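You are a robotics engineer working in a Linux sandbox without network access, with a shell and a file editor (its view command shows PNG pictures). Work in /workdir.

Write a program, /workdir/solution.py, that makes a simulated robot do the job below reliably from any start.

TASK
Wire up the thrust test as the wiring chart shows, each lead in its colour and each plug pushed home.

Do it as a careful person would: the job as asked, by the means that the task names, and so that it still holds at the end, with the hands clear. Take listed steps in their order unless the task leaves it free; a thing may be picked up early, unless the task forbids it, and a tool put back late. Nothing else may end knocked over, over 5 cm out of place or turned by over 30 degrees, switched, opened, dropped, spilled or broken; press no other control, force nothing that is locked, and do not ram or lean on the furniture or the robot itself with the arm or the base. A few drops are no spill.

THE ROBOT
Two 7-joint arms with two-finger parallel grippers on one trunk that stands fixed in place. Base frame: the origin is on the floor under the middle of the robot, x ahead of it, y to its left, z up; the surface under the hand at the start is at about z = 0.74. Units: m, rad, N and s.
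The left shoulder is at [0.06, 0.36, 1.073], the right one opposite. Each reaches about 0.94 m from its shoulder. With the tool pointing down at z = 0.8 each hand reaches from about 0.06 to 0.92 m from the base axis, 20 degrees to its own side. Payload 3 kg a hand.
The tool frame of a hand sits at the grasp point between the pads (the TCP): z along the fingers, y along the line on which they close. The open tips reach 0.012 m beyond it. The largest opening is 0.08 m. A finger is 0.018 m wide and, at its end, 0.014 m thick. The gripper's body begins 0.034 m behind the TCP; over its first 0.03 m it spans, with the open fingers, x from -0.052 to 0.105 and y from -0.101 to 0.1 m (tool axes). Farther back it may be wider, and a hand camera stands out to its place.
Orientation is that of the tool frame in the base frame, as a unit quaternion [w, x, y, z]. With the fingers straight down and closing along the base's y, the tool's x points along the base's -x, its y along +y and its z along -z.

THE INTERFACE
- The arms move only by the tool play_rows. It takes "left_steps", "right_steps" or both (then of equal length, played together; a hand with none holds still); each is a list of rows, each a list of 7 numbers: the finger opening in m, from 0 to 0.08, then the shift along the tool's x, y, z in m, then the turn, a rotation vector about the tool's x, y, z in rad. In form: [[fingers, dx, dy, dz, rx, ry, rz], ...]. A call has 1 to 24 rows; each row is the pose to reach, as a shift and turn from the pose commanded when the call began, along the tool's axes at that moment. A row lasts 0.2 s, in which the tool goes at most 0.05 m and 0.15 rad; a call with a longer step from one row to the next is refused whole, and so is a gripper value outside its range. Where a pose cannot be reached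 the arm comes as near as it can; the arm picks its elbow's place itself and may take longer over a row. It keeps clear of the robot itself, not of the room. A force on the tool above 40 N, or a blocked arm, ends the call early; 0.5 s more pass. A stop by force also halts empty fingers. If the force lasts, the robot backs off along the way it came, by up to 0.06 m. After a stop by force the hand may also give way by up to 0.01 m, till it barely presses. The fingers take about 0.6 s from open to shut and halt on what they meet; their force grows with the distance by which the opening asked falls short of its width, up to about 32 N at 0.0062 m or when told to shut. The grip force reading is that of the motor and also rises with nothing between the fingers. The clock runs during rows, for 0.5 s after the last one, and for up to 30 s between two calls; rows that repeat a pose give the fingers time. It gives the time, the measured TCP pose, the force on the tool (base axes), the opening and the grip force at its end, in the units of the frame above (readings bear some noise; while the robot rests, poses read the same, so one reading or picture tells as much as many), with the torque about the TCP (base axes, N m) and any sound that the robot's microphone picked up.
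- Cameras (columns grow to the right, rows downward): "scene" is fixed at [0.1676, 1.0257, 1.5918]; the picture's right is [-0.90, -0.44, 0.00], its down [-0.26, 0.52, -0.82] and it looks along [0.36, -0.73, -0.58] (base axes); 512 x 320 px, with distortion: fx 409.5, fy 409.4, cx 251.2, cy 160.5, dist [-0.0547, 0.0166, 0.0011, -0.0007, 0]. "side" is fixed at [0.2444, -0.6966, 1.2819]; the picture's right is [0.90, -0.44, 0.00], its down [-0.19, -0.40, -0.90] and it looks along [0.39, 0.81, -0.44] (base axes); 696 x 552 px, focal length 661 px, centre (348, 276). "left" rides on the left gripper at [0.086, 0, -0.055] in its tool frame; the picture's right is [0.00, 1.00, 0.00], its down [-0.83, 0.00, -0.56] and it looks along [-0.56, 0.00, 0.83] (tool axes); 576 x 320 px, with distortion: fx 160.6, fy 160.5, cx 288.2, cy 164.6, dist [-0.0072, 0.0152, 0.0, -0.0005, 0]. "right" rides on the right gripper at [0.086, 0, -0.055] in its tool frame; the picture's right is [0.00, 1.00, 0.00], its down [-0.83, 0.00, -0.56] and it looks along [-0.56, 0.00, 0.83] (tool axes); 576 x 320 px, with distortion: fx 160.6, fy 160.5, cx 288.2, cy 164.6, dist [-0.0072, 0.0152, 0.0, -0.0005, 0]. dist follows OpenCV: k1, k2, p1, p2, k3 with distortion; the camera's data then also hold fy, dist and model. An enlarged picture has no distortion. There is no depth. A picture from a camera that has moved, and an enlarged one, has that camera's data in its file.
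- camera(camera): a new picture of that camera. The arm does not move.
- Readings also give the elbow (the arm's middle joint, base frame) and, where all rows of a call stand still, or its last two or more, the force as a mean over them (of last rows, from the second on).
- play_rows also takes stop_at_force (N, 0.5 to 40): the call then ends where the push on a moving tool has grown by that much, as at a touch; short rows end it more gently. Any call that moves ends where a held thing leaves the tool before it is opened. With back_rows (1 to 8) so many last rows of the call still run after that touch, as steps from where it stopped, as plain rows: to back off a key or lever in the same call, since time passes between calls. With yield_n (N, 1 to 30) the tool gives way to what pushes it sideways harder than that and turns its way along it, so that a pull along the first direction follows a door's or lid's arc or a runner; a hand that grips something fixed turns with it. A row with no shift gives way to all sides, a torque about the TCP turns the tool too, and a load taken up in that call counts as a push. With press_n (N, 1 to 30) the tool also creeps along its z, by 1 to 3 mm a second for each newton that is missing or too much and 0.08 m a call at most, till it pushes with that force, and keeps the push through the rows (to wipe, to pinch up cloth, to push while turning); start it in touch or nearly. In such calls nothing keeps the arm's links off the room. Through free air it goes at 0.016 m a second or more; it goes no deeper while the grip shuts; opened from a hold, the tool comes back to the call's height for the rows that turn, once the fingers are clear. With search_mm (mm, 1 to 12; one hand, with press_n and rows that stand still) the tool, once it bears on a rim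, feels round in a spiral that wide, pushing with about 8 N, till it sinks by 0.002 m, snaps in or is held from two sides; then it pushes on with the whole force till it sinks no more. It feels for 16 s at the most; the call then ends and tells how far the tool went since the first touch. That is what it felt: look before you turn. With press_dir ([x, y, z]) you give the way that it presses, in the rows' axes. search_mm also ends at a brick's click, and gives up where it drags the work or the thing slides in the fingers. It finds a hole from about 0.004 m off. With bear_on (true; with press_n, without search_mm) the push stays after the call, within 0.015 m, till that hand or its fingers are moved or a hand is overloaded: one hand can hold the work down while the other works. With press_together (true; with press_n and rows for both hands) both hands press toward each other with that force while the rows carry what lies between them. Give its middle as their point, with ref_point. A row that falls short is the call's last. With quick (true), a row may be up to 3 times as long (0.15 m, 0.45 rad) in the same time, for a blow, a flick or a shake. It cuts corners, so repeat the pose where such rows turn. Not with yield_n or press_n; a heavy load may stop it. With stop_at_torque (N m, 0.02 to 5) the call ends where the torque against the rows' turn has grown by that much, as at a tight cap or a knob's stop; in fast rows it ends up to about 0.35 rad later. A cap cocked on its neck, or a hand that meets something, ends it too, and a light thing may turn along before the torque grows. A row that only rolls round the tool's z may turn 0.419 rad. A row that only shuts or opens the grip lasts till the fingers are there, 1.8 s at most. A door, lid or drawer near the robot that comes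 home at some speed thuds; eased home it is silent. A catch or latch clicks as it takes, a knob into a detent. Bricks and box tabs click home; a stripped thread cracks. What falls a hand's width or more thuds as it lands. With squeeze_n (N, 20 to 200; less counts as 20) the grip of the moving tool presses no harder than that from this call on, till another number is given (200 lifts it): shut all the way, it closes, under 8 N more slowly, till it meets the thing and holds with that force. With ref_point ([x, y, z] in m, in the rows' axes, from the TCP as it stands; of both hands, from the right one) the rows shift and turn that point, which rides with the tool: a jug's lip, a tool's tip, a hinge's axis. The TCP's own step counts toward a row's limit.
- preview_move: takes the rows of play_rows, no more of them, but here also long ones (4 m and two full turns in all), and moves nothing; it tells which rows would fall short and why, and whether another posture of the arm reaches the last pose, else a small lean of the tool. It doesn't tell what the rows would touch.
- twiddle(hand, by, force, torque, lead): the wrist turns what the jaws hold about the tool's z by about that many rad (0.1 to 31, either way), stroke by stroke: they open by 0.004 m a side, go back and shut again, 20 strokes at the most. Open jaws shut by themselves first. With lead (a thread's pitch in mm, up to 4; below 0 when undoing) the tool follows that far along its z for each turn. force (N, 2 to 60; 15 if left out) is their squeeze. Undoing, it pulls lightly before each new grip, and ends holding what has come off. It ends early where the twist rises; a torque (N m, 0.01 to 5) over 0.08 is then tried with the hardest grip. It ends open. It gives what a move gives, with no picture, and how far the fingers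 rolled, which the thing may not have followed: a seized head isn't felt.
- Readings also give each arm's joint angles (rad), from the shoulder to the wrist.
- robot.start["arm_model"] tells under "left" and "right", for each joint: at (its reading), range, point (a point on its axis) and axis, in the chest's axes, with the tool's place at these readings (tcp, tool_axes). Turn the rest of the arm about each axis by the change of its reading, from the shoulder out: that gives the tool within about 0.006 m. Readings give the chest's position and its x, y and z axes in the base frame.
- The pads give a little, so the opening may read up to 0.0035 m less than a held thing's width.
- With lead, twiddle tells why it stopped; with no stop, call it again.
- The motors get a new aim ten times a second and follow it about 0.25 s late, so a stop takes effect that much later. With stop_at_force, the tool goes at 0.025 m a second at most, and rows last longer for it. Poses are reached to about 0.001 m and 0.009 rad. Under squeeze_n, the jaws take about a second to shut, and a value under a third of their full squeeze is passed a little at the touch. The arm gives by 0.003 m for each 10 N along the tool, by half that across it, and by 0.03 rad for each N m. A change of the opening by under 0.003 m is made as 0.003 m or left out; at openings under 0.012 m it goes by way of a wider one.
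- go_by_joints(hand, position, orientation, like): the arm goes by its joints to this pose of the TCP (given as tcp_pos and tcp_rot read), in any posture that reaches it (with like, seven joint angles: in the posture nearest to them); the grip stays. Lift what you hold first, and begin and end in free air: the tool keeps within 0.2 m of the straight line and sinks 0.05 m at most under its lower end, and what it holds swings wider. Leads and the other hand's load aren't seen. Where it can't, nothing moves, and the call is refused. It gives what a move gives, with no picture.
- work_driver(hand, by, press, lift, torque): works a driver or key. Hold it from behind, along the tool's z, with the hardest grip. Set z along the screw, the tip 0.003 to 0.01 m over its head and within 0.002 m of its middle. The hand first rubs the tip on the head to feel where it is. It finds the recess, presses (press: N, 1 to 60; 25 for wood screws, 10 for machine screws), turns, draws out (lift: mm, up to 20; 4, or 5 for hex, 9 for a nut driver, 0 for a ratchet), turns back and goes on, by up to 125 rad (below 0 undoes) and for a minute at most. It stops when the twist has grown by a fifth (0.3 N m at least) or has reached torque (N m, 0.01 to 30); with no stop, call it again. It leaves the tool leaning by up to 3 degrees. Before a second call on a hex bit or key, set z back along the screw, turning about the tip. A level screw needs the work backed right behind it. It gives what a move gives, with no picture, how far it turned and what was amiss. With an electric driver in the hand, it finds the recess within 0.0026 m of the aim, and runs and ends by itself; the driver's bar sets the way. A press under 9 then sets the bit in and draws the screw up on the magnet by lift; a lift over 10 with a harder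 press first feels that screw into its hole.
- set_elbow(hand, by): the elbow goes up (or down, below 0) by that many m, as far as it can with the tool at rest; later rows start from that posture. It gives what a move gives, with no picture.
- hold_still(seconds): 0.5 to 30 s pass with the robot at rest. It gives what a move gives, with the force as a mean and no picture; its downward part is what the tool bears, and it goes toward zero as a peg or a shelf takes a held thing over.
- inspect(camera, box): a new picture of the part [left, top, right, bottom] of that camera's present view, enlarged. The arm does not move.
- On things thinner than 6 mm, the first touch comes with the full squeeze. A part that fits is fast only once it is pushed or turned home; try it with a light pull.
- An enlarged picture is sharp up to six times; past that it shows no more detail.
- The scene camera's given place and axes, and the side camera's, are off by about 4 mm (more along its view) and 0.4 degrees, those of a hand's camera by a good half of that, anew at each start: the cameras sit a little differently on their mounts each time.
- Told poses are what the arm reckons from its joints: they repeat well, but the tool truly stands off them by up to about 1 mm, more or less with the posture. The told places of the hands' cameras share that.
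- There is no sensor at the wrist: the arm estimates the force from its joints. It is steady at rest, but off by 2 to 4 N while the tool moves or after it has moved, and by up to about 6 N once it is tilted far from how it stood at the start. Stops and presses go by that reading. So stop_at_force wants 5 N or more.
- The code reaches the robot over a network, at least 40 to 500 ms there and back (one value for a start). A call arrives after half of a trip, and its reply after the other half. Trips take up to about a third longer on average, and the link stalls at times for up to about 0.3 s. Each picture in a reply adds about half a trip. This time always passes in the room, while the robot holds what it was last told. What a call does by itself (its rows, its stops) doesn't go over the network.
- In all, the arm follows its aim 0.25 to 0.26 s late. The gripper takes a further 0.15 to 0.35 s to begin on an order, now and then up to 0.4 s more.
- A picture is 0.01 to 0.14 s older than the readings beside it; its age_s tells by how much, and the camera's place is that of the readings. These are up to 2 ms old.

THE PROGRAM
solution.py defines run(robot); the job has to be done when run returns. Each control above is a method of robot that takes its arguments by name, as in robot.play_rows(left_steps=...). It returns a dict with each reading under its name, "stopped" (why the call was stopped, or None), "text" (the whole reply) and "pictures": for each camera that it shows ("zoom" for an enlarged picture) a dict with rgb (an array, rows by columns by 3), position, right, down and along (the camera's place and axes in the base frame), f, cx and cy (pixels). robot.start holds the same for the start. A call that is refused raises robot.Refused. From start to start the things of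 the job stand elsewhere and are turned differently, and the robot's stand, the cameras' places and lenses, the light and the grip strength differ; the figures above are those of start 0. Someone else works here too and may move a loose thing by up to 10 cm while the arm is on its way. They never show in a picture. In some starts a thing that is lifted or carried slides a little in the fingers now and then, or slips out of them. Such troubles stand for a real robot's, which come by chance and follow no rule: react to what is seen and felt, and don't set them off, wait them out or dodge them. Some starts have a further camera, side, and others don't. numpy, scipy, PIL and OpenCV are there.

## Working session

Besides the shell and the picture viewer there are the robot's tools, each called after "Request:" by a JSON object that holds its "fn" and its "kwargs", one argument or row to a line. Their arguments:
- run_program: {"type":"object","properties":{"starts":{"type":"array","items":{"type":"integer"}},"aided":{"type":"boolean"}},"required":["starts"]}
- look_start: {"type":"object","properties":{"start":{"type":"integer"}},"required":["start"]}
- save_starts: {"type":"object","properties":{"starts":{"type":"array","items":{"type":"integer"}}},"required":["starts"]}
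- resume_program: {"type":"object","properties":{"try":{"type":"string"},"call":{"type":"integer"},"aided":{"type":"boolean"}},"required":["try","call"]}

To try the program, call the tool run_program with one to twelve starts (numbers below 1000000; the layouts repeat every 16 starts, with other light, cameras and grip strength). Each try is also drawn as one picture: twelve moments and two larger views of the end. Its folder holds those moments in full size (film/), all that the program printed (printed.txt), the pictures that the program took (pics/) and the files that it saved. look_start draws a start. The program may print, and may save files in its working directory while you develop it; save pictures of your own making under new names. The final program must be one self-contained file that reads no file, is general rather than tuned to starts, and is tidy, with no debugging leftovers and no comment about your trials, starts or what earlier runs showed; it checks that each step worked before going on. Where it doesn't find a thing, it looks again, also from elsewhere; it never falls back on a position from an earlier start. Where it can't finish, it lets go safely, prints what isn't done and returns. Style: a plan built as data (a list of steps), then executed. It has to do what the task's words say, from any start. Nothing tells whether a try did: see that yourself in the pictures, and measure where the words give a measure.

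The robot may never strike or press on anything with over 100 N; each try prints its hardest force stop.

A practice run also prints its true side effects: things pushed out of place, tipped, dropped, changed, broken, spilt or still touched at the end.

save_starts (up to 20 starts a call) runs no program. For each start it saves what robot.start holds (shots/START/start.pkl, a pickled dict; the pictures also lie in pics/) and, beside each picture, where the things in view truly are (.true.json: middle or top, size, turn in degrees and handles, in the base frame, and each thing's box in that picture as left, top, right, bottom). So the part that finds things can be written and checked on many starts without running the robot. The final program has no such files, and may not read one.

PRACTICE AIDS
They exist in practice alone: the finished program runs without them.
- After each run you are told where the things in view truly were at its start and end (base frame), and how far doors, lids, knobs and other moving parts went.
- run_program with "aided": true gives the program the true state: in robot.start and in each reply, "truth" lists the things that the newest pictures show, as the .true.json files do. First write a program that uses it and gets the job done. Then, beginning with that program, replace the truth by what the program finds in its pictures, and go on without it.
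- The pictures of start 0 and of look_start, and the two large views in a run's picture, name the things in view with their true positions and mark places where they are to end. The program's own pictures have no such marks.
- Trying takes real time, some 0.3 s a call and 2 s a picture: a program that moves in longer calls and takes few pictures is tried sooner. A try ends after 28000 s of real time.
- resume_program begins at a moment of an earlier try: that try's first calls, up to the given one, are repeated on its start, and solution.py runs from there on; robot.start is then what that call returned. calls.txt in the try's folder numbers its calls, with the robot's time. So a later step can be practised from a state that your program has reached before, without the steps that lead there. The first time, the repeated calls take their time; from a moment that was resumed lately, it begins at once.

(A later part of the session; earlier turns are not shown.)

```bash
cd /workdir && cat src/e_job.py | sed -n 1,380p
```

```text
# ---------------------------------------------------------------- taking hold

LEAN, LEAST_LEAN = 22, 18
PLUG_OPENING, CABLE_OPENING = 0.023, 0.015
STAGING_GAP, LANE = 0.16, 0.11
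CARRY_HEIGHT = TABLE + 0.105
SHORTEST_CABLE = 0.27


@dataclass
class Grip:
    """A way to take a lead, `behind` a plug's shoulder: leaning to plug it in, or upright to move it."""
    hand: Hand
    point: np.ndarray
    forward: float
    yaw: float
    lean: float
    behind: float

    @classmethod
    def of_plug(cls, hand, plug, turn, lean, behind):
        forward = heading(plug.axis)
        return cls(hand, plug.behind(behind), forward, forward + turn, lean, behind)

    @property
    def on_plug(self):
        return self.behind < BODY

    @property
    def skew(self):
        """The angle between the pads and the lead."""
        return wrap(2 * (self.yaw - self.forward)) / 2

    @property
    def opening(self):
        if self.behind < 0:
            return 0.012
        if not self.on_plug:
            return CABLE_OPENING + 0.00025 * abs(self.skew)
        return PLUG_OPENING if self.lean else 0.02

    @property
    def widths(self):
        """Between which widths the fingers stop if they hold what they should."""
        if self.on_plug:
            return 0.0095 if self.lean else 0.0015, 0.0138
        return -1.0 if self.lean else 0.0006, 0.009 if self.behind < BODY + 2 * SLEEVE else 0.0048

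    @property
    def tip_height(self):
        """Upright fingers still hold a plug when they stay above the cables that lie flat beside it."""
        if not self.on_plug:
            return 0.0
        return 0.0006 if self.lean else 0.0036

    @property
    def rot(self):
        return attitude(self.yaw, self.lean)

    @property
    def pos(self):
        lean = np.radians(self.lean)
        lowest = TABLE + 0.012 * np.cos(lean) + 0.009 * np.sin(abs(lean)) + self.tip_height
        z = max(lowest, self.point[2] + 0.005)
        return np.r_[self.point[:2], z] - direction(self.yaw) * (z - self.point[2]) * np.tan(lean)

    def moved(self, point, turn):
        """The same hold, brought to another point on the table and turned."""
        return Grip(self.hand, np.r_[point[:2], TABLE], self.forward + turn, self.yaw + turn, self.lean, self.behind)

    def clutter(self, survey, kind):
        """The area in square millimetres that other things take where the fingers, and a plug, need room."""
        half = self.opening / 2 + 0.0155
        along, aside = np.mgrid[-0.012:0.017:0.0015, -half:half:0.0015]
        offsets = along[..., None] * direction(self.forward + self.skew) + aside[..., None] * direction(self.forward + self.skew + 90)
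        points, ahead, off = self.point + offsets, offsets @ direction(self.forward), np.abs(offsets @ direction(self.forward + 90))
        own = off < (0.011 if self.on_plug else 0.007)
        own_pin = (off < 0.0045) & (ahead > self.behind - 0.003)
        needed = (along < 0.012) | (own & (self.lean > 0))
        flat = 0.1 if self.tip_height > CABLE_RADIUS else 1.0
        taken = [(survey.read(survey.maps[other], points) > 0.45) * np.maximum(survey.read(survey.tall[other], points), flat)
                 * ~(own & (other in shades_of(kind))) for other in KINDS]
        return float(np.sum(np.max(taken + [survey.read(survey.pins, points)], 0)[needed & ~own_pin])) * 1.5 ** 2


@dataclass
class End:
    """A loose end of a lead: its plug, seen or guessed, and the cable behind it."""
    plug: Plug
    cable: np.ndarray
    seen: bool = True

    def grips(self, hand, index, skews=(0,)):
        """Upright holds on a point of the cable, from either side."""
        near = self.cable[index - 2:index + 3]
        forward = heading(near[0] - near[-1])
        grips = [Grip(hand, near.mean(0), forward, forward + turn + skew, 0, BODY + SLEEVE + index * STRIDE)
                 for turn in (0, 180) for skew in skews]
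        return sorted(grips, key=lambda grip: abs(wrap(grip.yaw + 30 * hand.arm.sign)))

    def clearance(self, survey, kind):
        """A map of the distance to the nearest thing on the table other than this end."""
        own = np.zeros(survey.shape, np.uint8)
        line = np.r_[[self.plug.behind(-PIN)], self.cable[:25]]
        cv2.polylines(own, [np.int32(survey.cells(line))], False, 1, int(0.018 / survey.RES))
        taken = np.any([(survey.maps[other] > 0.45) & ~((own > 0) & (other in shades_of(kind))) for other in KINDS], 0)
        return ndimage.distance_transform_edt(~taken) * survey.RES


def spread(places, least):
    """Places on a line, moved apart as little as will leave them `least` from each other."""
    order = np.argsort(places)
    places = np.array(places, float)
    for _ in range(50):
        for low, high in zip(order, order[1:]):
            places[[low, high]] += max(0.0, least - places[high] + places[low]) * np.array([-0.5, 0.5])
    return places


# ---------------------------------------------------------------- the job

STARTED, CLICKED, HOME = range(3)


class Job:
    """The steps of the wiring, and what they have found out."""

    def __init__(self, robot):
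        self.left, self.right = self.hands = [Hand(robot, "left"), Hand(robot, "right")]
        self.parked = set()
        self.attempt = 0
        self.bench, self.chart, self.aims = None, None, {hand: {} for hand in self.hands}
        self.last_seen, self.lanes, self.lengths, self.white_above = {}, {}, {}, {}
        self.plugged, self.verified = {}, set()
        self.missed_at, self.laid_at = [], []
        self.held = None

    # ---- moving and looking

    @property
    def elsewhere(self):
        """How far to the side a step looks from when it is tried again."""
        return (0.0, 0.03, -0.03, 0.06, -0.06)[self.attempt % 5]

    def park(self, hand):
        if hand not in self.parked:
            hand.travel(np.array([0.42, 0.5 * hand.arm.sign, 1.05]), attitude(0, 0))
            self.parked.add(hand)

    def use(self, hand):
        self.park(self.right if hand is self.left else self.left)
        self.parked.discard(hand)
        return hand

    def hands_for(self, point):
        """First the hand that is at work, unless the place lies well on the other one's side."""
        return sorted(self.hands, key=lambda hand: -point[1] * hand.arm.sign - (0 if hand in self.parked else 0.2))

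    def sight(self, hand, point, zoom):
        return Sight(hand.look(point, zoom), hand, self.bench)

    def survey(self, hand, centre, height=0.32):
        """Looks at the table around a place from three sides."""
        self.use(hand)
        sights = []
        for back, aside in ((0.12, 0.24), (0.45, 0.0), (0.12, -0.24)):
            rot = attitude(self.bench.yaw, np.degrees(np.arctan(back)) - 19)
            pos = centre + height * (Z - back * self.bench.inward + aside * self.bench.leftward) - rot @ CAMERA_AT
            if sights:
                hand.go((pos, rot))
            else:
                hand.travel(pos, rot)
            sights.append(self.sight(hand, centre, 1.8))
        return Survey(sights, centre, (1.25 * height, 1.5 * height))

    # ---- getting to know the bench

    def calibrate(self, side):
        hand = self.use(getattr(self, side))
        hand.travel(np.array([0.55, 0.25 * hand.arm.sign + 3 * self.elsewhere, 1.0]), attitude(0, -10 + 5 * self.attempt))
        hand.mount_error = np.zeros(3)
        view = hand.look(hand.pos, 2.5)
        hand.mount_error = measure_mount(view, hand.width)
        view.pos = view.pos + view.tool_rot @ hand.mount_error
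        hand.white = finger_white(view, hand.width)

    def find_instruments(self):
        views = []
        for hand in self.hands:
            pos = np.array([0.55 + self.elsewhere, 0.05 + 0.2 * hand.arm.sign + self.elsewhere, FREE_HEIGHT])
            self.use(hand).travel(pos, attitude(0, 25))
            views += [hand.look([0.79, pos[1] + aside, TABLE + SOCKET_HEIGHT], 3) for aside in (-0.11, 0.11)]
        self.bench = Bench(*find_socket_row(views))

    def measure_sockets(self, side):
        """Sees from close by, as this arm reckons them, the sockets that it reaches."""
        hand, bench = self.use(getattr(self, side)), self.bench
        rot = attitude(bench.yaw, 25)
        near = [k for k, socket in enumerate(bench.sockets) if socket[1] * hand.arm.sign > -0.07]
        first, last = bench.left(bench.sockets[[near[0], near[-1]]])
        sightings = []
        for count, left in enumerate(np.linspace(first - 0.02, last + 0.02, 6 + self.attempt)):
            pos = bench.place(0.075, left + self.elsewhere / 2, CARRY_HEIGHT)
            if not count:
                hand.travel(np.r_[pos[:2], FREE_HEIGHT], rot)
            hand.go((pos, rot))
            view = hand.look(bench.place(0, left, TABLE + SOCKET_HEIGHT), 2)
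            rings = [(k, find_ring(view, socket, bench.yaw)) for k, socket in enumerate(bench.sockets)
                     if abs(bench.left(socket) - left) < 0.11]
            sightings += [(k, view, pixel) for k, pixel in rings if pixel is not None]
        first = 0
        for _, labels, _ in INSTRUMENTS:
            own = range(first, first + len(labels))
            if any(k in near for k in own):
                places, _ = fit_instrument([(k - first, view, pixel) for k, view, pixel in sightings if k in own],
                                           bench.sockets[own], bench.yaw)
                self.aims[hand].update({k: place for k, place in zip(own, places) if k in near})
                bench.sockets[own] = places
            first += len(labels)

    def study_chart(self):
        hand = self.use(self.hands_for(self.bench.sockets.mean(0))[self.attempt % 2])
        hand.travel(self.bench.place(0.17, self.elsewhere, 1.2 + self.elsewhere), attitude(self.bench.yaw, 45))
        self.chart = read_chart(hand.look(self.bench.place(-0.18, 0, 1.04), 2.3))

    def learn_white(self, hand, values):
        """Sets the line between grey and white for a camera, from the whiteness of three or four plugs."""
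        values = np.sort(values)
        if len(values) in (3, 4) and hand not in self.white_above:
            split = 2 if len(values) == 4 else 1 + int(np.argmax(np.diff(values)))
            if values[split] - values[split - 1] > 0.15:
                self.white_above[hand] = 0.4 * values[split - 1] + 0.6 * values[split]

    def find_leads(self):
        """Notes where each lead lies, and gives it a lane."""
        bench = self.bench
        seen, pale = {colour: [] for colour in COLOURS}, {hand: [] for hand in self.hands}
        for left in np.array([0.3, 0.1, -0.1, -0.3]) + self.elsewhere:
            hand = self.left if left > 0 else self.right
            survey = self.survey(hand, bench.place(0.17, left, TABLE))
            for kind in KINDS:
                for plug in self.loose_plugs(survey, kind):
                    if kind != "pale":
                        seen[kind].append(plug.middle)
                    elif not any(plug.overlaps(other) for _, other in pale[hand]):
                        pale[hand].append((survey.whiteness(plug), plug))
        for hand, plugs in pale.items():
            self.learn_white(hand, [value for value, _ in plugs])
            print("   pale", hand.side, np.round([value for value, _ in plugs], 2))  # dev
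            for value, plug in plugs if hand in self.white_above else []:
                seen["white" if value > self.white_above[hand] else "grey"].append(plug.middle)
        if not self.white_above:
            raise Setback("the white and the grey lead were not told apart")
        self.last_seen = {colour: (np.min(middles, 0) + np.max(middles, 0)) / 2 for colour, middles in seen.items() if middles}
        self.lanes = dict(zip(self.last_seen, spread([bench.left(place) for place in self.last_seen.values()], LANE)))

    # ---- finding a lead

    def open_sockets(self, colour):
        return [k for k in self.chart[colour] if k not in self.plugged]

    def anchor(self, colour):
        """The lead's one plug that is in already, if there is one."""
        return next((self.bench.seated(k) for k in self.chart[colour] if k in self.plugged), None)

    def has_twin(self, colour):
        """Whether a lead of the same tint still has a loose end."""
        return any(other != colour and kind_of(other) == kind_of(colour) and self.open_sockets(other) for other in COLOURS)

    def loose_plugs(self, survey, kind):
        """The plugs that a survey shows on the table before the instruments, but not in a socket."""
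        return [plug for plug in survey.plugs[kind] if abs(self.bench.left(plug.middle)) < 0.54
                and np.linalg.norm(self.bench.sockets - plug.shoulder, axis=1).min() > PIN]

    def ends_in(self, survey, colour, hand):
        """The loose ends of a lead that a survey shows, from left to right."""
        kind = kind_of(colour)
        fixed = [self.bench.seated(k) for k in range(len(SOCKETS))]
        plugs = self.loose_plugs(survey, kind)
        stops = [plug.behind(BODY + SLEEVE) for plug in plugs + fixed]
        ends = [End(plug, survey.trace(kind, plug, stops[:k] + stops[k + 1:])) for k, plug in enumerate(plugs)]
        if self.has_twin(colour):
            values = [survey.whiteness(plug) for plug in plugs]
            print("   pale", np.round(values, 2), round(self.white_above[hand], 2))  # dev
            ends = [end for end, value in zip(ends, values) if (value > self.white_above[hand]) == (colour == "white")]
        return sorted(ends[:len(self.open_sockets(colour))], key=lambda end: -self.bench.left(end.plug.middle))

    def locate(self, colour):
        """A survey with the lead's loose ends near its middle, and those ends; none if they show nowhere."""
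        bench = self.bench
        seen = self.last_seen.get(colour, bench.sockets[list(self.chart[colour])].mean(0))
        places = [(bench.gap(seen), bench.left(seen) + self.elsewhere / 2)]
        places += [(gap, bench.left(seen) + aside) for gap in (0.16, 0.32) for aside in (0.15, -0.15, 0.0)]
        places += [(0.2, left) for left in (0.36, 0.12, -0.12, -0.36)]
        for count in range(len(places)):
            gap, left = places.pop(0)
            centre = bench.place(max(gap + 0.04, 0.16), np.clip(left, -0.45, 0.45), TABLE)
            hand = next(hand for hand in self.hands_for(centre) if hand in self.white_above or not self.has_twin(colour))
            survey = self.survey(hand, centre)
            ends = self.ends_in(survey, colour, hand)
            if ends:
                middle = self.last_seen[colour] = np.mean([end.plug.middle for end in ends], 0)
                off = max(abs(bench.left(middle) - left), 1.5 * (bench.gap(middle) - bench.gap(centre)))
                if (len(ends) == len(self.open_sockets(colour)) or count) and (off < 0.12 or count > 2):
                    if len(ends) == 2 and np.linalg.norm(ends[0].cable[-1] - ends[1].cable[0]) < 0.012:
                        self.lengths[colour] = STRIDE * len(ends[0].cable)
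                    return survey, ends
                places.insert(0, (bench.gap(middle), bench.left(middle)))
        return None, []

    def follow(self, colour):
        """The same for a plug that lies hidden: it is where the cable from the lead's seated plug ends."""
        bench, anchor = self.bench, self.anchor(colour)
        if anchor:
            centre = bench.place(0.16, bench.left(anchor.shoulder) + 2 * self.elsewhere, TABLE)
            survey = self.survey(self.hands_for(centre)[0], centre)
            cable = survey.trace(kind_of(colour), anchor, [])[::-1]
            if len(cable) > 25:
                plug = Plug(np.r_[cable[0, :2], LYING], direction(heading(cable[0] - cable[4])))
                return survey, End(plug, cable[6:], seen=False)
        raise Setback(f"no loose plug of the {colour} lead was found")

    # ---- taking and laying down

    def fits(self, grip):
        return self.bench.room(grip.pos, grip.rot, grip.opening) > 0.006 and grip.hand.reaches(grip.pos, grip.rot)

    def misses(self, grip):
        """How often the fingers have failed at this place."""
        return sum(np.linalg.norm((point - grip.point)[:2]) < 0.006 for point in self.missed_at)

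    def can_take(self, grip, survey, colour):
        allowed = 25 if grip.on_plug else 8
        return grip.clutter(survey, kind_of(colour)) + 13 * self.misses(grip) <= allowed and self.fits(grip)

    def can_move(self, grip, target):
        """Whether the hand gets from one hold to the other without winding its wrist the long way round."""
        swing = grip.hand.arm.yaw(target.rot) - grip.hand.arm.yaw(grip.rot)
        return abs(swing - (target.yaw - grip.yaw)) < 1 and self.fits(target)

    def look_closely(self, grip, colour, plug):
        """Sees a loose plug once more on the way down to it, and gives the hold and the plug as they are then."""
        hand = grip.hand
        if plug.middle[2] < LYING + 0.005 and abs(plug.pitch) < 14:
            level = direction(heading(plug.axis))
            plug = Plug(np.r_[plug.middle[:2], LYING] + level * BODY / 2, level)
        sights = []
        for up, rot in ((0.13, attitude(grip.yaw, 0)), (0.095, grip.rot)):
            hand.go((grip.pos + Z * up, rot))
            sights.append(self.sight(hand, plug.middle, 3))
        plug, share = fit_plug(sights, kind_of(colour), plug, (0.005, 0.005, 0.00003, 8, 0.1), 0.005)
        print(f"   close {share:.2f}")  # dev
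        if share < 0.3:
            raise Setback(f"the {colour} plug is no longer where it was seen")
        return Grip.of_plug(hand, plug, grip.yaw - grip.forward, grip.lean, grip.behind), plug

    def take(self, grip, colour, plug=None):
        """Closes the fingers on a plug or a cable."""
        hand = self.use(grip.hand)
        self.missed_at.append(grip.point)
        self.verified.clear()
        hand.travel(np.r_[grip.pos[:2], FREE_HEIGHT], attitude(grip.yaw, 0))
        hand.opening, hand.clicked = grip.opening, False
        if plug and grip.on_plug:
            grip, plug = self.look_closely(grip, colour, plug)
        if not hand.go((grip.pos + Z * 0.095, grip.rot), (grip.pos + Z * 0.045, None), step=0.025):
            raise Setback(f"the hand did not get above the {colour} lead")
        hand.go(*[(grip.pos + Z * up, grip.rot) for up in (0.014, 0.009, 0.005, 0.002, 0.0)], stop_at_force=8)
        if hand.told_pos[2] > grip.pos[2] + 0.0035 - grip.tip_height / 2:
            raise Setback(f"the hand met something on its way down to the {colour} lead")
        hand.set_fingers(0.0, squeeze_n=200 if grip.lean else 20)
        if not grip.widths[0] < hand.width < grip.widths[1]:
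            raise Setback(f"the fingers closed to {hand.width * 1000:.1f} mm at the {colour} lead")
        self.missed_at.pop()
        self.held = grip
        return grip, plug

    def carry(self, hand, *waypoints):
        """Moves a held lead; slowly and ready to stop at a tug once there is a plugged lead for it to hang on."""
        return hand.go(*waypoints, **({"stop_at_force": 8} if self.plugged else {"step": 0.02}))
```

```bash
cd /workdir && cat src/e_job.py | sed -n 380,740p
```

```text
        return hand.go(*waypoints, **({"stop_at_force": 8} if self.plugged else {"step": 0.02}))

    def let_go(self, hand, opening=PLUG_OPENING):
        """Opens the fingers if they are shut, and wide once they are over the lead, so that it cannot wedge in them."""
        self.held = None
        if not hand.opening:
            hand.set_fingers(opening)
            hand.go((hand.pos + Z * 0.03 - hand.rot[:, 2] * [1, 1, 0] * 0.015, None), step=0.012)
            hand.set_fingers(OPEN)
        hand.rise()
        hand.opening = OPEN

    def lay_down(self, hand):
        """Lets go on the table; of a plug so wide that it has room to spring round."""
        hand.go((np.r_[hand.pos[:2], TABLE + 0.017], None), stop_at_force=6)
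        self.let_go(hand, 0.05 if self.held.on_plug else PLUG_OPENING)

    # ---- making room

    def pull_back(self, colour):
        """Draws a lead into its lane away from the instruments, where no plugged lead will hang over its plugs."""
        survey, ends = self.locate(colour)
        bench = self.bench
        way = STAGING_GAP - min((bench.gap(end.plug.shoulder) for end in ends), default=STAGING_GAP)
        if way < 0.03:
            return
        end = max(ends, key=lambda end: len(end.cable))
        indices = sorted(range(2, min(len(end.cable) - 2, 55)), key=lambda index: -bench.gap(end.cable[index]))
        for index in indices:
            for grip in end.grips(self.hands_for(end.cable[index])[0], index):
                if self.can_take(grip, survey, colour):
                    bend = end.cable[indices[0]]
                    aside = np.clip(self.lanes.get(colour, bench.left(bend)) - bench.left(bend), -0.07, 0.07)
                    print(f"{colour} pull back {way:.3f} aside {aside:.3f} at {index} of {len(end.cable)}, best {indices[0]}")  # dev
                    self.take(grip, colour)
                    lifted, shift = grip.pos + Z * 0.015, bench.leftward * aside - bench.inward * way
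                    self.carry(grip.hand, (lifted - bench.inward * 0.01, None),
                               (lifted + shift + bench.inward * way / 2, None), (lifted + shift, None))
                    self.lay_down(grip.hand)
                    self.last_seen[colour] = self.last_seen[colour] + shift
                    return

    def awkwardness(self, plug, socket, survey, clearance):
        """How badly a plug would lie there for being taken to its socket."""
        gap = self.bench.gap(plug.middle)
        free = survey.read(clearance, np.array([plug.behind(length) for length in (0.0, GRIP_BEHIND, BODY)]), 0.03).min()
        cost = 25 * max(0.0, 0.042 - free) + 10 * max(0.0, 0.1 - gap) + 1.5 * max(0.0, gap - 0.17)
        cost += 0.15 * sum(np.linalg.norm(plug.middle - place) < 0.03 for place in self.laid_at[-3:])
        cost += 0.5 * abs(self.bench.left(plug.middle) - self.bench.left(self.bench.sockets[socket]))
        return cost + 10 * max(0.0, abs(self.bench.left(plug.middle)) - 0.42) + 0.002 * abs(wrap(heading(plug.axis) - self.bench.yaw))

    def strain(self, colour, grip, target):
        """How far a move takes a hold beyond what the cable from the lead's seated plug allows."""
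        anchor, along = self.anchor(colour), grip.behind - BODY - SLEEVE
        if anchor is None:
            return 0.0
        now, then = (np.linalg.norm(hold.point + direction(hold.forward) * min(along, 0.0) - anchor.behind(BODY + SLEEVE))
                     for hold in (grip, target))
        return max(0.0, then - max(now, self.lengths.get(colour, SHORTEST_CABLE) - max(along, 0.0) - 0.03))

    def moves_by_plug(self, grip, socket):
        """Ways to lift a plug and lay it down so that it springs back to point at the instruments.

        Gives (cost, the hold then, the plug then)."""
        bench = self.bench
        turn = wrap(bench.yaw - grip.forward)
        for gap in np.arange(0.1, 0.25, 0.02):
            for left in bench.left(bench.sockets[socket]) + np.arange(-0.2, 0.21, 0.02):
                plug = Plug(bench.place(gap, left, LYING), bench.inward)
                for cost, more in ((0.0, np.clip(0.55 * turn, -40, 40)), (0.3, 0.0)):
                    yield cost + 6 * abs(grip.behind - GRIP_BEHIND), grip.moved(plug.behind(grip.behind), turn + more), plug

    @staticmethod
    def moves_by_cable(grip, end):
        """The same for towing it by its cable, so that it trails behind the hand."""
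        tail = (end.plug.middle - grip.point) * [1, 1, 0]
        length = np.linalg.norm(tail)
        for angle in range(-100, 101, 25):
            for way in (0.04, 0.065, 0.095, 0.13):
                turn = angle - 2 * np.degrees(np.arctan(np.tan(np.radians(angle) / 2) * np.exp(-way / length)))
                target = grip.moved(grip.point + direction(heading(-tail) + angle) * way, turn)
                axis = direction(heading(end.plug.axis) + turn)
                middle = target.point + direction(heading(tail) + turn) * length + Z * BODY_RADIUS
                yield 0.2 + way + 3 * grip.behind + 0.002 * abs(angle), target, Plug(middle + axis * BODY / 2, axis)

    def rearrange(self, survey, colour, end, socket):
        """Moves a plug that cannot be taken as it lies to a better place, by its body or by its cable."""
        hands, clearance = self.hands_for(end.plug.middle), end.clearance(survey, kind_of(colour))
        by_plug = [Grip.of_plug(hand, end.plug, turn, 0, behind) for hand in hands for turn in (0, 180)
                   for behind in (GRIP_BEHIND, 0.006, 0.027, -0.012) if end.seen]
        by_cable = [grip for index in range(3, min(len(end.cable) - 2, 56), 2)
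                    for grip in end.grips(hands[0], index, (0, -30, 30))]
        moves, places = [], {}
        for grip in by_plug + by_cable:
            clutter = grip.clutter(survey, kind_of(colour))
            if clutter < 120 and self.fits(grip):
                risk = 0.02 * clutter + 0.01 * abs(grip.skew) + 0.6 * self.misses(grip) + 0.05 * hands.index(grip.hand)
                for cost, target, plug in self.moves_by_plug(grip, socket) if grip.on_plug else self.moves_by_cable(grip, end):
                    place = (*plug.shoulder, *plug.axis)
                    if place not in places:
                        places[place] = self.awkwardness(plug, socket, survey, clearance)
                    moves.append((risk + cost + places[place] + 30 * self.strain(colour, grip, target), grip, target, plug))
        costs = [move[0] for move in moves]
        for index in np.argsort(costs)[:600]:
            _, grip, target, plug = moves[index]
            if self.can_move(grip, target):
                print(f"   rearrange behind {grip.behind:.3f} clutter {grip.clutter(survey, kind_of(colour)):.0f} cost {costs[index]:.2f} by {(target.point - grip.point).round(3)} turn {target.yaw - grip.yaw:.0f} -> gap {self.bench.gap(plug.shoulder):.3f} left {self.bench.left(plug.shoulder):.3f} yaw {heading(plug.axis):.0f}")  # dev
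                grip, _ = self.take(grip, colour, end.plug)
                lift = Z * (0.05 if grip.on_plug else 0.016)
                self.last_seen[colour] = plug.middle
                self.laid_at.append(plug.middle)
                self.carry(grip.hand, (grip.pos + lift, None), (target.pos + lift, target.rot))
                return self.lay_down(grip.hand)
        raise Setback(f"the {colour} lead cannot be taken anywhere")

    # ---- plugging in

    def look_at_hold(self, hand, colour, socket, expected):
        """Brings the held plug before its socket and sees, against the table, where it sits between the fingers."""
        left = self.bench.left(0.6 * self.bench.sockets[socket] + 0.4 * self.bench.sockets[list(self.chart[colour])].mean(0))
        pos = self.bench.place(0.16, left, TABLE + 0.072)
        way = [(np.r_[hand.pos[:2], CARRY_HEIGHT], None), (np.r_[pos[:2], CARRY_HEIGHT], attitude(self.bench.yaw, 10))]
        if not self.carry(hand, *way, (pos, attitude(self.bench.yaw, -5))):
            raise Setback(f"the {colour} plug did not get to its socket")
        self.last_seen[colour] = pos
        self.tag(("hold", colour, expected.shoulder, expected.axis))  # dev
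        hold = fit_hold(self.sight(hand, hand.pos + hand.rot @ expected.middle, 3.5), kind_of(colour), expected)
        self.tag("")  # dev
        if hold is None or hand.width < 0.009:
            raise Setback(f"the {colour} plug does not show between the fingers")
        return hold

    def push(self, hand, socket, home, rot):
        """Pushes slowly, in stages that allow for the arm's give, until the plug has clicked and stands at its stop."""
        for beyond, force in ((0.003, 20), (0.0055, 28), (0.008, 37)):
            was_home = self.plugged[socket] == HOME
            hand.go((home + self.bench.inward * beyond, rot), step=0.001, stop_at_force=force)
            print(f"   push {(home - hand.told_pos) @ self.bench.inward * 1000:.1f}", hand.force.round(0), "snap" * hand.clicked, bool(hand.stopped))  # dev
            if not was_home and (hand.clicked or self.plugged[socket] == CLICKED):
                self.plugged[socket] = CLICKED if hand.stopped else HOME
            if was_home or self.plugged[socket] == HOME and hand.force @ self.bench.inward < -22:
                break
        self.let_go(hand)

    def enter(self, hand, colour, socket, hold):
        """Puts the held plug's pin into its socket. Gives the hand's pose with the plug home, or None if the pin missed."""
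        bench = self.bench
        lean = np.degrees(np.arctan2(hold.axis[2], -hold.axis[0]))
        rot = attitude(bench.yaw, np.clip(lean, LEAST_LEAN, 34))
        home = self.aims[hand][socket] + bench.inward * PIN / 2 - rot @ hold.behind(-PIN / 2)
        fingers = bench.gap(hand_points(0.013)[-28:] @ rot.T + home).min()
        print(f"   lean {lean:.1f} hold {np.round(hold.shoulder * 1000, 1)} fingers {fingers * 1000:.1f}")  # dev
        if not 13 < lean < 39 or fingers < 0.002:
            raise Setback(f"the {colour} plug sits askew in the fingers")
        before = home - bench.inward * (PIN + 0.005)
        if not hand.go((before + Z * 0.025 - bench.inward * 0.02, rot), (before, rot), stop_at_force=8):
            raise Setback(f"the {colour} plug met something in front of its socket")
        hand.look(hand.pos + rot @ hold.middle, 4)  # dev
        hand.go((before, rot), (home, rot), step=0.002, stop_at_force=7)
        print(f"   touch {(home - hand.told_pos) @ bench.inward * 1000:.1f}", hand.force.round(0), "snap" * hand.clicked)  # dev
        if (home - hand.told_pos) @ bench.inward > 0.011:
            hand.play([(hand.pos, hand.rot)] * 4, press_n=12, press_dir=(rot.T @ bench.inward).tolist(), search_mm=5)
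            hand.pos, hand.rot = hand.told_pos, hand.told_rot
            print(f"   search {((home - hand.told_pos) * 1000).round(1)}", hand.force.round(0), "snap" * hand.clicked, bool(hand.stopped))  # dev
        short = (home - hand.pos) @ bench.inward
        if short < 0.0135 and np.linalg.norm(hand.pos + bench.inward * short - home) < 0.0045 and hand.width > 0.009:
            return hand.pos + bench.inward * short, rot
        hand.go((before - bench.inward * 0.015, rot), step=0.008)
        return None

    def carry_in(self, grip, colour, plug, socket):
        """Takes a plug to its socket and pushes it in; if it does not click, it is pushed once more from behind."""
        grip, plug = self.take(grip, colour, plug)
        hand = grip.hand
        along = unit(hand.rot.T @ direction(grip.yaw, plug.pitch) * [1, 0, 1])
        expected = Plug(hand.rot.T @ (grip.point - hand.pos) * [1, 0, 1] + along * GRIP_BEHIND, along)
        for _ in range(2):
            home = self.enter(hand, colour, socket, self.look_at_hold(hand, colour, socket, expected))
            if home:
                self.plugged[socket], self.held = STARTED, None
                self.last_seen[colour] = self.bench.seated(socket).behind(0.1)
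                self.push(hand, socket, *home)
                if self.plugged[socket] != HOME:
                    self.make_sure(socket)
                return
        raise Setback(f"the {colour} plug missed {SOCKETS[socket]}")

    def pairings(self, colour, ends):
        """Which loose end may go into which socket next without crossing the lead's legs, the shortest way first."""
        sockets = self.open_sockets(colour)
        if len(ends) < len(sockets):
            return [(ends[0], min(sockets, key=lambda k: np.linalg.norm(self.bench.sockets[k] - ends[0].plug.shoulder)))]
        outward = [sign * (self.bench.sockets[k] - end.plug.shoulder) @ self.bench.leftward
                   for sign, end, k in zip((1, -1), ends, sockets)]
        return [(ends[k], sockets[k]) for k in np.argsort(outward) if outward[k] >= min(-0.02, max(outward))]

    def draw_out(self, colour):
        """For a plug that shows nowhere on the table: looks whether it is in its socket, else tows it into the open."""
        sockets = self.open_sockets(colour)
        for socket in sockets:
            self.plugged[socket] = STARTED
            self.make_sure(socket)
        if self.open_sockets(colour) == sockets:
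            survey, end = self.follow(colour)
            self.rearrange(survey, colour, end, sockets[0])

    def advance(self, colour):
        """Does the next thing for a lead: plugs in an end, or lays it where it can be taken."""
        survey, ends = self.locate(colour)
        if not ends:
            return self.draw_out(colour)
        pairings = self.pairings(colour, ends)
        for end, socket in pairings:
            print(f"{colour} -> {socket}: gap {self.bench.gap(end.plug.shoulder):.3f} left {self.bench.left(end.plug.shoulder):.3f} yaw {heading(end.plug.axis):.0f} z {end.plug.middle[2]:.3f} clutter", Grip.of_plug(self.left, end.plug, 0, LEAN, GRIP_BEHIND).clutter(survey, kind_of(colour)))  # dev
            hands = sorted(self.hands, key=lambda hand: -hand.arm.sign * self.bench.sockets[socket, 1])
            grips = [Grip.of_plug(hand, end.plug, turn, lean, GRIP_BEHIND) for turn, lean in ((0, LEAN), (-12, LEAN), (12, LEAN), (0, LEAST_LEAN))
                     for hand in hands if socket in self.aims[hand]]
            grip = next((grip for grip in grips if self.can_take(grip, survey, colour)), None)
            if grip and self.bench.gap(end.plug.behind(-PIN)) > BODY + SLEEVE + 0.006:
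                self.carry_in(grip, colour, end.plug, socket)
                for other in ends:
                    if other is not end:
                        self.last_seen[colour] = 0.7 * other.plug.middle + 0.3 * self.bench.seated(socket).behind(0.1)
                return
        self.rearrange(survey, colour, *pairings[self.attempt % len(pairings)])

    def wire(self, colour):
        for _ in range(6):
            if self.open_sockets(colour):
                self.advance(colour)
        if self.open_sockets(colour):
            raise Setback(f"the {colour} lead is not plugged in yet")

    # ---- checking and finishing

    def stands_out(self, hand, colour, socket, aside):
        """How far the plug in a socket stands out of its place, seen from above; None if no plug shows there."""
        bench, plug = self.bench, Plug(self.aims[hand][socket], self.bench.inward)
        rot, sights = attitude(bench.yaw, 5), []
        for left in bench.left(plug.shoulder) + np.array([aside, -aside]):
            pos = bench.place(0.0, left, FREE_HEIGHT)
            if np.linalg.norm(pos - hand.pos) < 0.15:
                hand.go((pos, rot))
            else:
                hand.travel(pos, rot)
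            sights.append(self.sight(hand, plug.behind(BODY), 3))
        return fit_seat(sights, kind_of(colour), plug)

    def push_again(self, hand, colour, socket, out, by_sleeve):
        """Takes a plug that stands out by its body, or by its sleeve to push on its back."""
        bench = self.bench
        behind, up = (BODY + 0.014, 0.003) if by_sleeve else (GRIP_BEHIND + 0.003, 0.0)
        point = self.aims[hand][socket] - bench.inward * (out + behind) + Z * up
        grip, _ = self.take(Grip(hand, point, bench.yaw, bench.yaw, LEAST_LEAN, behind), colour)
        self.held = None
        self.push(hand, socket, grip.pos + bench.inward * (out + 0.002), grip.rot)

    def make_sure(self, socket):
        """Looks at the plug in a socket, and pushes it again until it has clicked and shows in its place."""
        colour = next(colour for colour in COLOURS if socket in self.chart[colour])
        hand = self.use(max((hand for hand in self.hands if socket in self.aims[hand]),
                            key=lambda hand: hand.arm.sign * self.bench.sockets[socket, 1]))
        pushes, shown = 0, False
        for aside in np.roll([0.035, 0.015, 0.055, 0.025, 0.045], self.attempt):
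            out = self.stands_out(hand, colour, socket, aside)
            if out is None:
                continue
            shown = True
            if out > 0.003:
                self.plugged[socket] = min(self.plugged[socket], CLICKED)
            elif self.plugged[socket] == HOME or out < 0.0015 and pushes > 2:
                self.plugged[socket] = HOME
                self.verified.add(socket)
                return
            if pushes < 4:
                self.push_again(hand, colour, socket, out, by_sleeve=(pushes + self.attempt) % 2 == 1)
                pushes += 1
        if not shown:
            del self.plugged[socket]

    def check(self, socket):
        """Looks at a plug that went in, unless it showed home and no lead was touched since."""
        if socket in self.plugged and socket not in self.verified:
            self.make_sure(socket)

    def recover(self):
        """After a setback: lays what a hand holds back where it was taken, and lifts the hands clear."""
        if self.held:
            hand, pos = self.held.hand, self.held.pos
            if hand.width > 0.0006:
                hand.go((np.r_[hand.pos[:2], max(hand.pos[2], TABLE + 0.07)], None), (np.r_[pos[:2], TABLE + 0.07], self.held.rot), stop_at_force=8)
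                self.lay_down(hand)
        for hand in self.hands:
            self.let_go(hand)

    def clear(self):
        for hand in self.hands:
            self.park(hand)

    def left_undone(self):
        if not self.chart:
            return ["no lead is plugged in"]
        return [f"the {colour} plug is not home in {SOCKETS[k]}"
                for colour in COLOURS for k in self.chart[colour] if self.plugged.get(k) != HOME]
  # dev
    def tag(self, tag):  # dev
        self.left.robot.tag = tag  # dev


@dataclass
class Step:
    """A step of the job, how often it is tried, and whether the job ends if it fails."""
    action: object
    arguments: tuple = ()
    tries: int = 3
    vital: bool = False


WIRING = [*[Step(Job.wire, (colour,), tries=6) for colour in ("grey", "white", "yellow", "blue", "black", "red", "green")],
          *[Step(Job.check, (socket,)) for socket in range(len(SOCKETS))]]
PLAN = [
    *[Step(Job.calibrate, (side,), tries=5, vital=True) for side in ("right", "left")],
    Step(Job.find_instruments, tries=5, vital=True),
    *[Step(Job.measure_sockets, (side,), tries=5, vital=True) for side in ("right", "left")],
    Step(Job.study_chart, tries=8, vital=True),
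    Step(Job.find_leads, tries=5, vital=True),
    *[Step(Job.pull_back, (colour,)) for colour in ("grey", "blue", "white", "yellow", "red", "green", "black")],
    *WIRING * 3,
]


def carry_out(job, step, refused):
    """Tries a step until it works or its tries are used up."""
    for job.attempt in range(step.tries):
        try:
            step.action(job, *step.arguments)
            return True
        except (Setback, refused) as setback:
            print(f"Setback: {setback}.")
            job.recover()
    return False


def run(robot):
    job = Job(robot)
    for step in PLAN:
        if not carry_out(job, step, robot.Refused) and step.vital:
            break
    job.clear()
    undone = job.left_undone()
    print("Not done: " + "; ".join(undone) + "." if undone else "All plugs are home.")
```

```bash
cd /workdir && cat src/a_core.py src/d_bench.py
```

```text
"""Wires up the thrust test: reads the chart, then plugs in every lead with the hands' cameras as guide."""
from dataclasses import dataclass

import cv2
import numpy as np
from scipy import ndimage
from scipy.optimize import least_squares, linear_sum_assignment
from scipy.spatial.transform import Rotation

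X, Y, Z = np.eye(3)
TABLE = 0.74

# The hand camera in the tool frame: its place, and its right, down and along axes as rows.
CAMERA_AT = np.array([0.086, 0.0, -0.055])
CAMERA_AXES = Rotation.from_matrix([[0, 1, 0], [-0.8271, 0, -0.5621], [-0.5621, 0, 0.8271]]).as_matrix()
OPEN = 0.08
FREE_HEIGHT = TABLE + 0.19


class Setback(Exception):
    """A step did not work; it may be tried again."""


def unit(v):
    return np.asarray(v, float) / max(np.linalg.norm(v), 1e-12)


def wrap(degrees):
    return (degrees + 180) % 360 - 180


def heading(v):
    return float(np.degrees(np.arctan2(v[1], v[0])))


def direction(yaw, rise=0.0):
    a, b = np.broadcast_arrays(np.radians(yaw), np.radians(rise))
    return np.stack([np.cos(a) * np.cos(b), np.sin(a) * np.cos(b), np.sin(b)], -1)


def attitude(yaw, lean):
    """Tool axes with the fingers leaning `lean` degrees from straight down toward `yaw`, the camera behind."""
    return Rotation.from_euler("ZY", [yaw, -lean], degrees=True).as_matrix() @ np.diag([-1.0, 1.0, -1.0])


def sample(image, uv):
    """Interpolated picture values at the pixel places uv (..., 2)."""
    uv = np.asarray(uv, np.float32)
    flat = uv.reshape(-1, 2)
    padded = np.zeros((-(-len(flat) // 1024) * 1024, 2), np.float32)
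    padded[:len(flat)] = flat
    out = cv2.remap(image, padded.reshape(-1, 1024, 2), None, cv2.INTER_LINEAR, borderMode=cv2.BORDER_REPLICATE)
    return out.reshape(-1, *image.shape[2:])[:len(flat)].reshape(uv.shape[:-1] + image.shape[2:])


class View:
    """An enlarged picture of a hand camera, with the place of the camera and of the tool that carries it."""

    def __init__(self, picture, mount_error):
        self.rgb = np.asarray(picture["rgb"], np.float32)
        self.axes = Rotation.from_matrix([picture["right"], picture["down"], picture["along"]]).as_matrix()
        self.f = picture["f"]
        self.centre = np.array([picture["cx"], picture["cy"]])
        self.size = np.array(self.rgb.shape[1::-1])
        self.tool_rot = self.axes.T @ CAMERA_AXES
        self.tool_pos = np.asarray(picture["position"]) - self.tool_rot @ CAMERA_AT
        self.pos = self.tool_pos + self.tool_rot @ (CAMERA_AT + mount_error)

    def project(self, points):
        local = (points - self.pos) @ self.axes.T
        return self.centre + self.f * local[..., :2] / np.maximum(local[..., 2:], 1e-4)

    def contains(self, uv, margin=1.0):
        return np.all((uv >= margin) & (uv <= self.size - 1 - margin), axis=-1)

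    def ray(self, uv):
        xy = (np.asarray(uv) - self.centre) / self.f
        return np.concatenate([xy, np.ones(xy.shape[:-1] + (1,))], -1) @ self.axes

    def on_plane(self, uv, point, normal):
        ray = self.ray(uv)
        return self.pos + ray * (((point - self.pos) @ normal) / (ray @ normal))[..., None]

    def rectify(self, origin, per_column, per_row, columns, rows):
        """The picture as it lies on a plane, and where on that plane it shows anything."""
        u, v = np.meshgrid(np.arange(columns), np.arange(rows))
        uv = self.project(origin + u[..., None] * per_column + v[..., None] * per_row)
        return sample(self.rgb, uv), self.contains(uv)


class Arm:
    """The joints of one arm: which poses it reaches with its elbow up, and with what angles."""

    def __init__(self, start, side):
        model = start["arm_model"][side]
        self.sign = 1 if side == "left" else -1
        chest, origin = np.array(start["chest axes"]), np.array(start["chest position"])
        self.rest, self.limits = np.array(model["at"]), np.array(model["range"]).T + [[0.06], [-0.06]]
        self.points, self.axes = np.array(model["point"]) @ chest + origin, np.array(model["axis"]) @ chest
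        self.tcp, self.rot = np.array(model["tcp"]) @ chest + origin, (np.array(model["tool_axes"]) @ chest).T
        self.limits[0, 3] = 0.55

    def pose(self, joints):
        """The tool's place and axes, and how they follow each joint."""
        turns = Rotation.from_rotvec(self.axes * (joints - self.rest)[:, None]).as_matrix()
        rot, shift, points, axes = np.eye(3), np.zeros(3), [], []
        for point, axis, turn in zip(self.points, self.axes, turns):
            points.append(rot @ point + shift)
            axes.append(rot @ axis)
            rot = rot @ turn
            shift = points[-1] - rot @ point
        pos = rot @ self.tcp + shift
        return pos, rot @ self.rot, np.hstack([np.cross(axes, pos - points), 0.3 * np.array(axes)]).T

    def yaw(self, rot):
        """The heading of an attitude, counted within the range that this wrist turns through."""
        return wrap(heading(rot[:, 1]) - 90 + 60 * self.sign) - 60 * self.sign

    def solve(self, pos, rot):
        """Joint angles for a pose, or None where it is out of reach."""
        joints = self.rest.copy()
        joints[6] += np.radians(self.yaw(rot) - self.yaw(self.rot)) * self.axes[6, 2]
        for _ in range(40):
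            at, axes, follows = self.pose(joints)
            error = np.r_[pos - at, 0.3 * Rotation.from_matrix(rot @ axes.T).as_rotvec()]
            if np.linalg.norm(error) < 0.0005:
                return joints
            follows = np.delete(follows, 2, 1)
            change = np.linalg.solve(follows.T @ follows + 1e-4 * np.eye(6), follows.T @ error)
            change *= min(1.0, 0.4 / np.abs(change).max())
            joints = np.clip(joints + np.insert(change, 2, -joints[2]), *self.limits)
        return None


class Hand:
    """One arm, moved to poses given in the base frame."""

    def __init__(self, robot, side):
        self.robot, self.side = robot, side
        self.arm = Arm(robot.start, side)
        self.lens = robot.start["pictures"][side]
        self.mount_error, self.white = np.zeros(3), np.zeros(3)
        self.opening, self.clicked = OPEN, False
        self.read(robot.start)
        self.pos, self.rot = self.told_pos, self.told_rot

    def read(self, reply):
        w, x, y, z = reply[self.side + "_tcp_rot"]
        self.told_rot = Rotation.from_quat([x, y, z, w]).as_matrix()
        self.told_pos = np.array(reply[self.side + "_tcp_pos"])
        self.force = np.array(reply[self.side + "_ft_force"])
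        self.width = reply[self.side + "_grip_width"]
        self.stopped = reply["stopped"]
        self.clicked |= "snap" in str(reply.get("heard"))

    def rows(self, poses):
        return [[float(v) for v in (self.opening, *self.rot.T @ (pos - self.pos),
                                    *Rotation.from_matrix(self.rot.T @ rot).as_rotvec())] for pos, rot in poses]

    def play(self, poses, **options):
        """Plays the poses as rows. True if the hand got to the last one."""
        for first in range(0, len(poses), 18):
            part = poses[first:first + 18]
            self.read(self.robot.play_rows(**{self.side + "_steps": self.rows(part)}, **options))
            self.pos, self.rot = part[-1]
            off = Rotation.from_matrix(self.rot.T @ self.told_rot).magnitude()
            if self.stopped or np.linalg.norm(self.told_pos - self.pos) > 0.004 or off > 0.03:
                self.pos, self.rot = self.told_pos, self.told_rot
                return False
        return True

    def path(self, waypoints, step):
        """Poses along straight lines through the waypoints (place, attitude or None)."""
        poses, pos, rot = [], self.pos, self.rot
        for to_pos, to_rot in waypoints:
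            to_pos, to_rot = np.asarray(to_pos, float), rot if to_rot is None else to_rot
            yaw, to_yaw = self.arm.yaw(rot), self.arm.yaw(to_rot)
            spin = Rotation.from_euler("z", to_yaw - yaw, degrees=True)
            rest = Rotation.from_matrix((spin.as_matrix() @ rot).T @ to_rot).as_rotvec()
            angle = np.radians(abs(to_yaw - yaw)) + np.linalg.norm(rest)
            count = int(max(1, np.ceil(np.linalg.norm(to_pos - pos) / step), np.ceil(angle / 0.14)))
            for share in np.arange(1, count + 1) / count:
                turn = Rotation.from_euler("z", (to_yaw - yaw) * share, degrees=True).as_matrix()
                poses.append((pos + (to_pos - pos) * share,
                              turn @ rot @ Rotation.from_rotvec(rest * share).as_matrix()))
            pos, rot = to_pos, to_rot
        return poses

    def go(self, *waypoints, step=0.045, **options):
        return self.play(self.path(waypoints, step), **options)

    def shift(self, by, **options):
        return self.go((self.pos + by, None), **options)

    def reaches(self, pos, rot):
        return self.arm.solve(pos, rot) is not None

    def rise(self):
        """Straight up to where nothing on the bench is in the way."""
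        if self.pos[2] < FREE_HEIGHT - 0.005:
            self.shift(Z * (FREE_HEIGHT - self.pos[2]))

    def travel(self, pos, rot):
        """Through the free air to a pose there, arriving with the elbow up."""
        self.rise()
        joints = self.arm.solve(pos, rot)
        if joints is not None:
            x, y, z, w = Rotation.from_matrix(rot).as_quat()
            try:
                self.read(self.robot.go_by_joints(hand=self.side, position=pos.tolist(), orientation=[w, x, y, z],
                                                  like=joints.tolist()))
                self.pos, self.rot = self.told_pos, self.told_rot
                if np.linalg.norm(self.pos - pos) < 0.005:
                    return True
            except self.robot.Refused:
                pass
        return self.go((pos, rot))

    def set_fingers(self, opening, **options):
        self.opening = opening
        self.play([(self.pos, self.rot)] * 6, **options)

    def look(self, point, zoom):
        """An enlarged picture around a point. It also tells where the tool stands."""
        local = CAMERA_AXES @ (self.rot.T @ (np.asarray(point) - self.pos) - CAMERA_AT - self.mount_error)
        size = np.array(self.lens["rgb"].shape[1::-1])
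        middle = self.lens["f"] * local[:2] / max(local[2], 1e-3) + [self.lens["cx"], self.lens["cy"]]
        half = size / zoom / 2
        middle = np.clip(middle, half, size - half)
        box = [int(round(v)) for v in (*(middle - half), *(middle + half))]
        view = View(self.robot.inspect(camera=self.side, box=box)["pictures"]["zoom"], self.mount_error)
        self.pos, self.rot = view.tool_pos, view.tool_rot
        return view


# ---------------------------------------------------------------- the bench

def hand_points(opening):
    """Points on the hand's lower edges and corners, in the tool frame."""
    profiles = [([(-0.025, -0.034), (0.025, -0.034), (-0.031, -0.046), (0.031, -0.046), (-0.031, -0.1), (0.031, -0.1)], 0.101),
                ([(-0.04, -0.047), (-0.052, -0.047), (-0.052, -0.06), (-0.052, -0.082)], 0.035),
                ([(0.096, -0.049), (0.105, -0.068), (0.09, -0.09)], 0.02),
                ([(-0.009, 0.012), (0.009, 0.012)], opening / 2 + 0.014),
                ([(-0.011, -0.015), (0.011, -0.015)], opening / 2 + 0.024)]
    return np.array([(x, y, z) for corners, half in profiles for x, z in corners for y in np.linspace(-half, half, 7)])


@dataclass
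class Bench:
    """The row of instruments: the sockets' places and the heading in which plugs go in."""
    sockets: np.ndarray
    yaw: float

    @property
    def inward(self):
        return direction(self.yaw)

    @property
    def leftward(self):
        return direction(self.yaw + 90)

    def gap(self, points):
        """How far in front of the instruments points lie."""
        return (self.sockets.mean(0) - points) @ self.inward

    def left(self, points):
        """How far left of the row's middle points lie."""
        return (points - self.sockets.mean(0)) @ self.leftward

    def place(self, gap, left, z):
        return (self.sockets.mean(0) - self.inward * gap + self.leftward * left) * [1, 1, 0] + Z * z

    def seated(self, socket):
        return Plug(self.sockets[socket], self.inward)

    def room(self, pos, rot, opening):
        """How far a hand that comes straight down to a pose stays off the instruments and the plugs in them."""
        points = hand_points(opening) @ rot.T + pos
        gap, height = self.gap(points), points[:, 2] - TABLE
        return min(np.maximum(gap, height - 0.108).min(), np.maximum(gap - BODY, height - 0.045).min())
```

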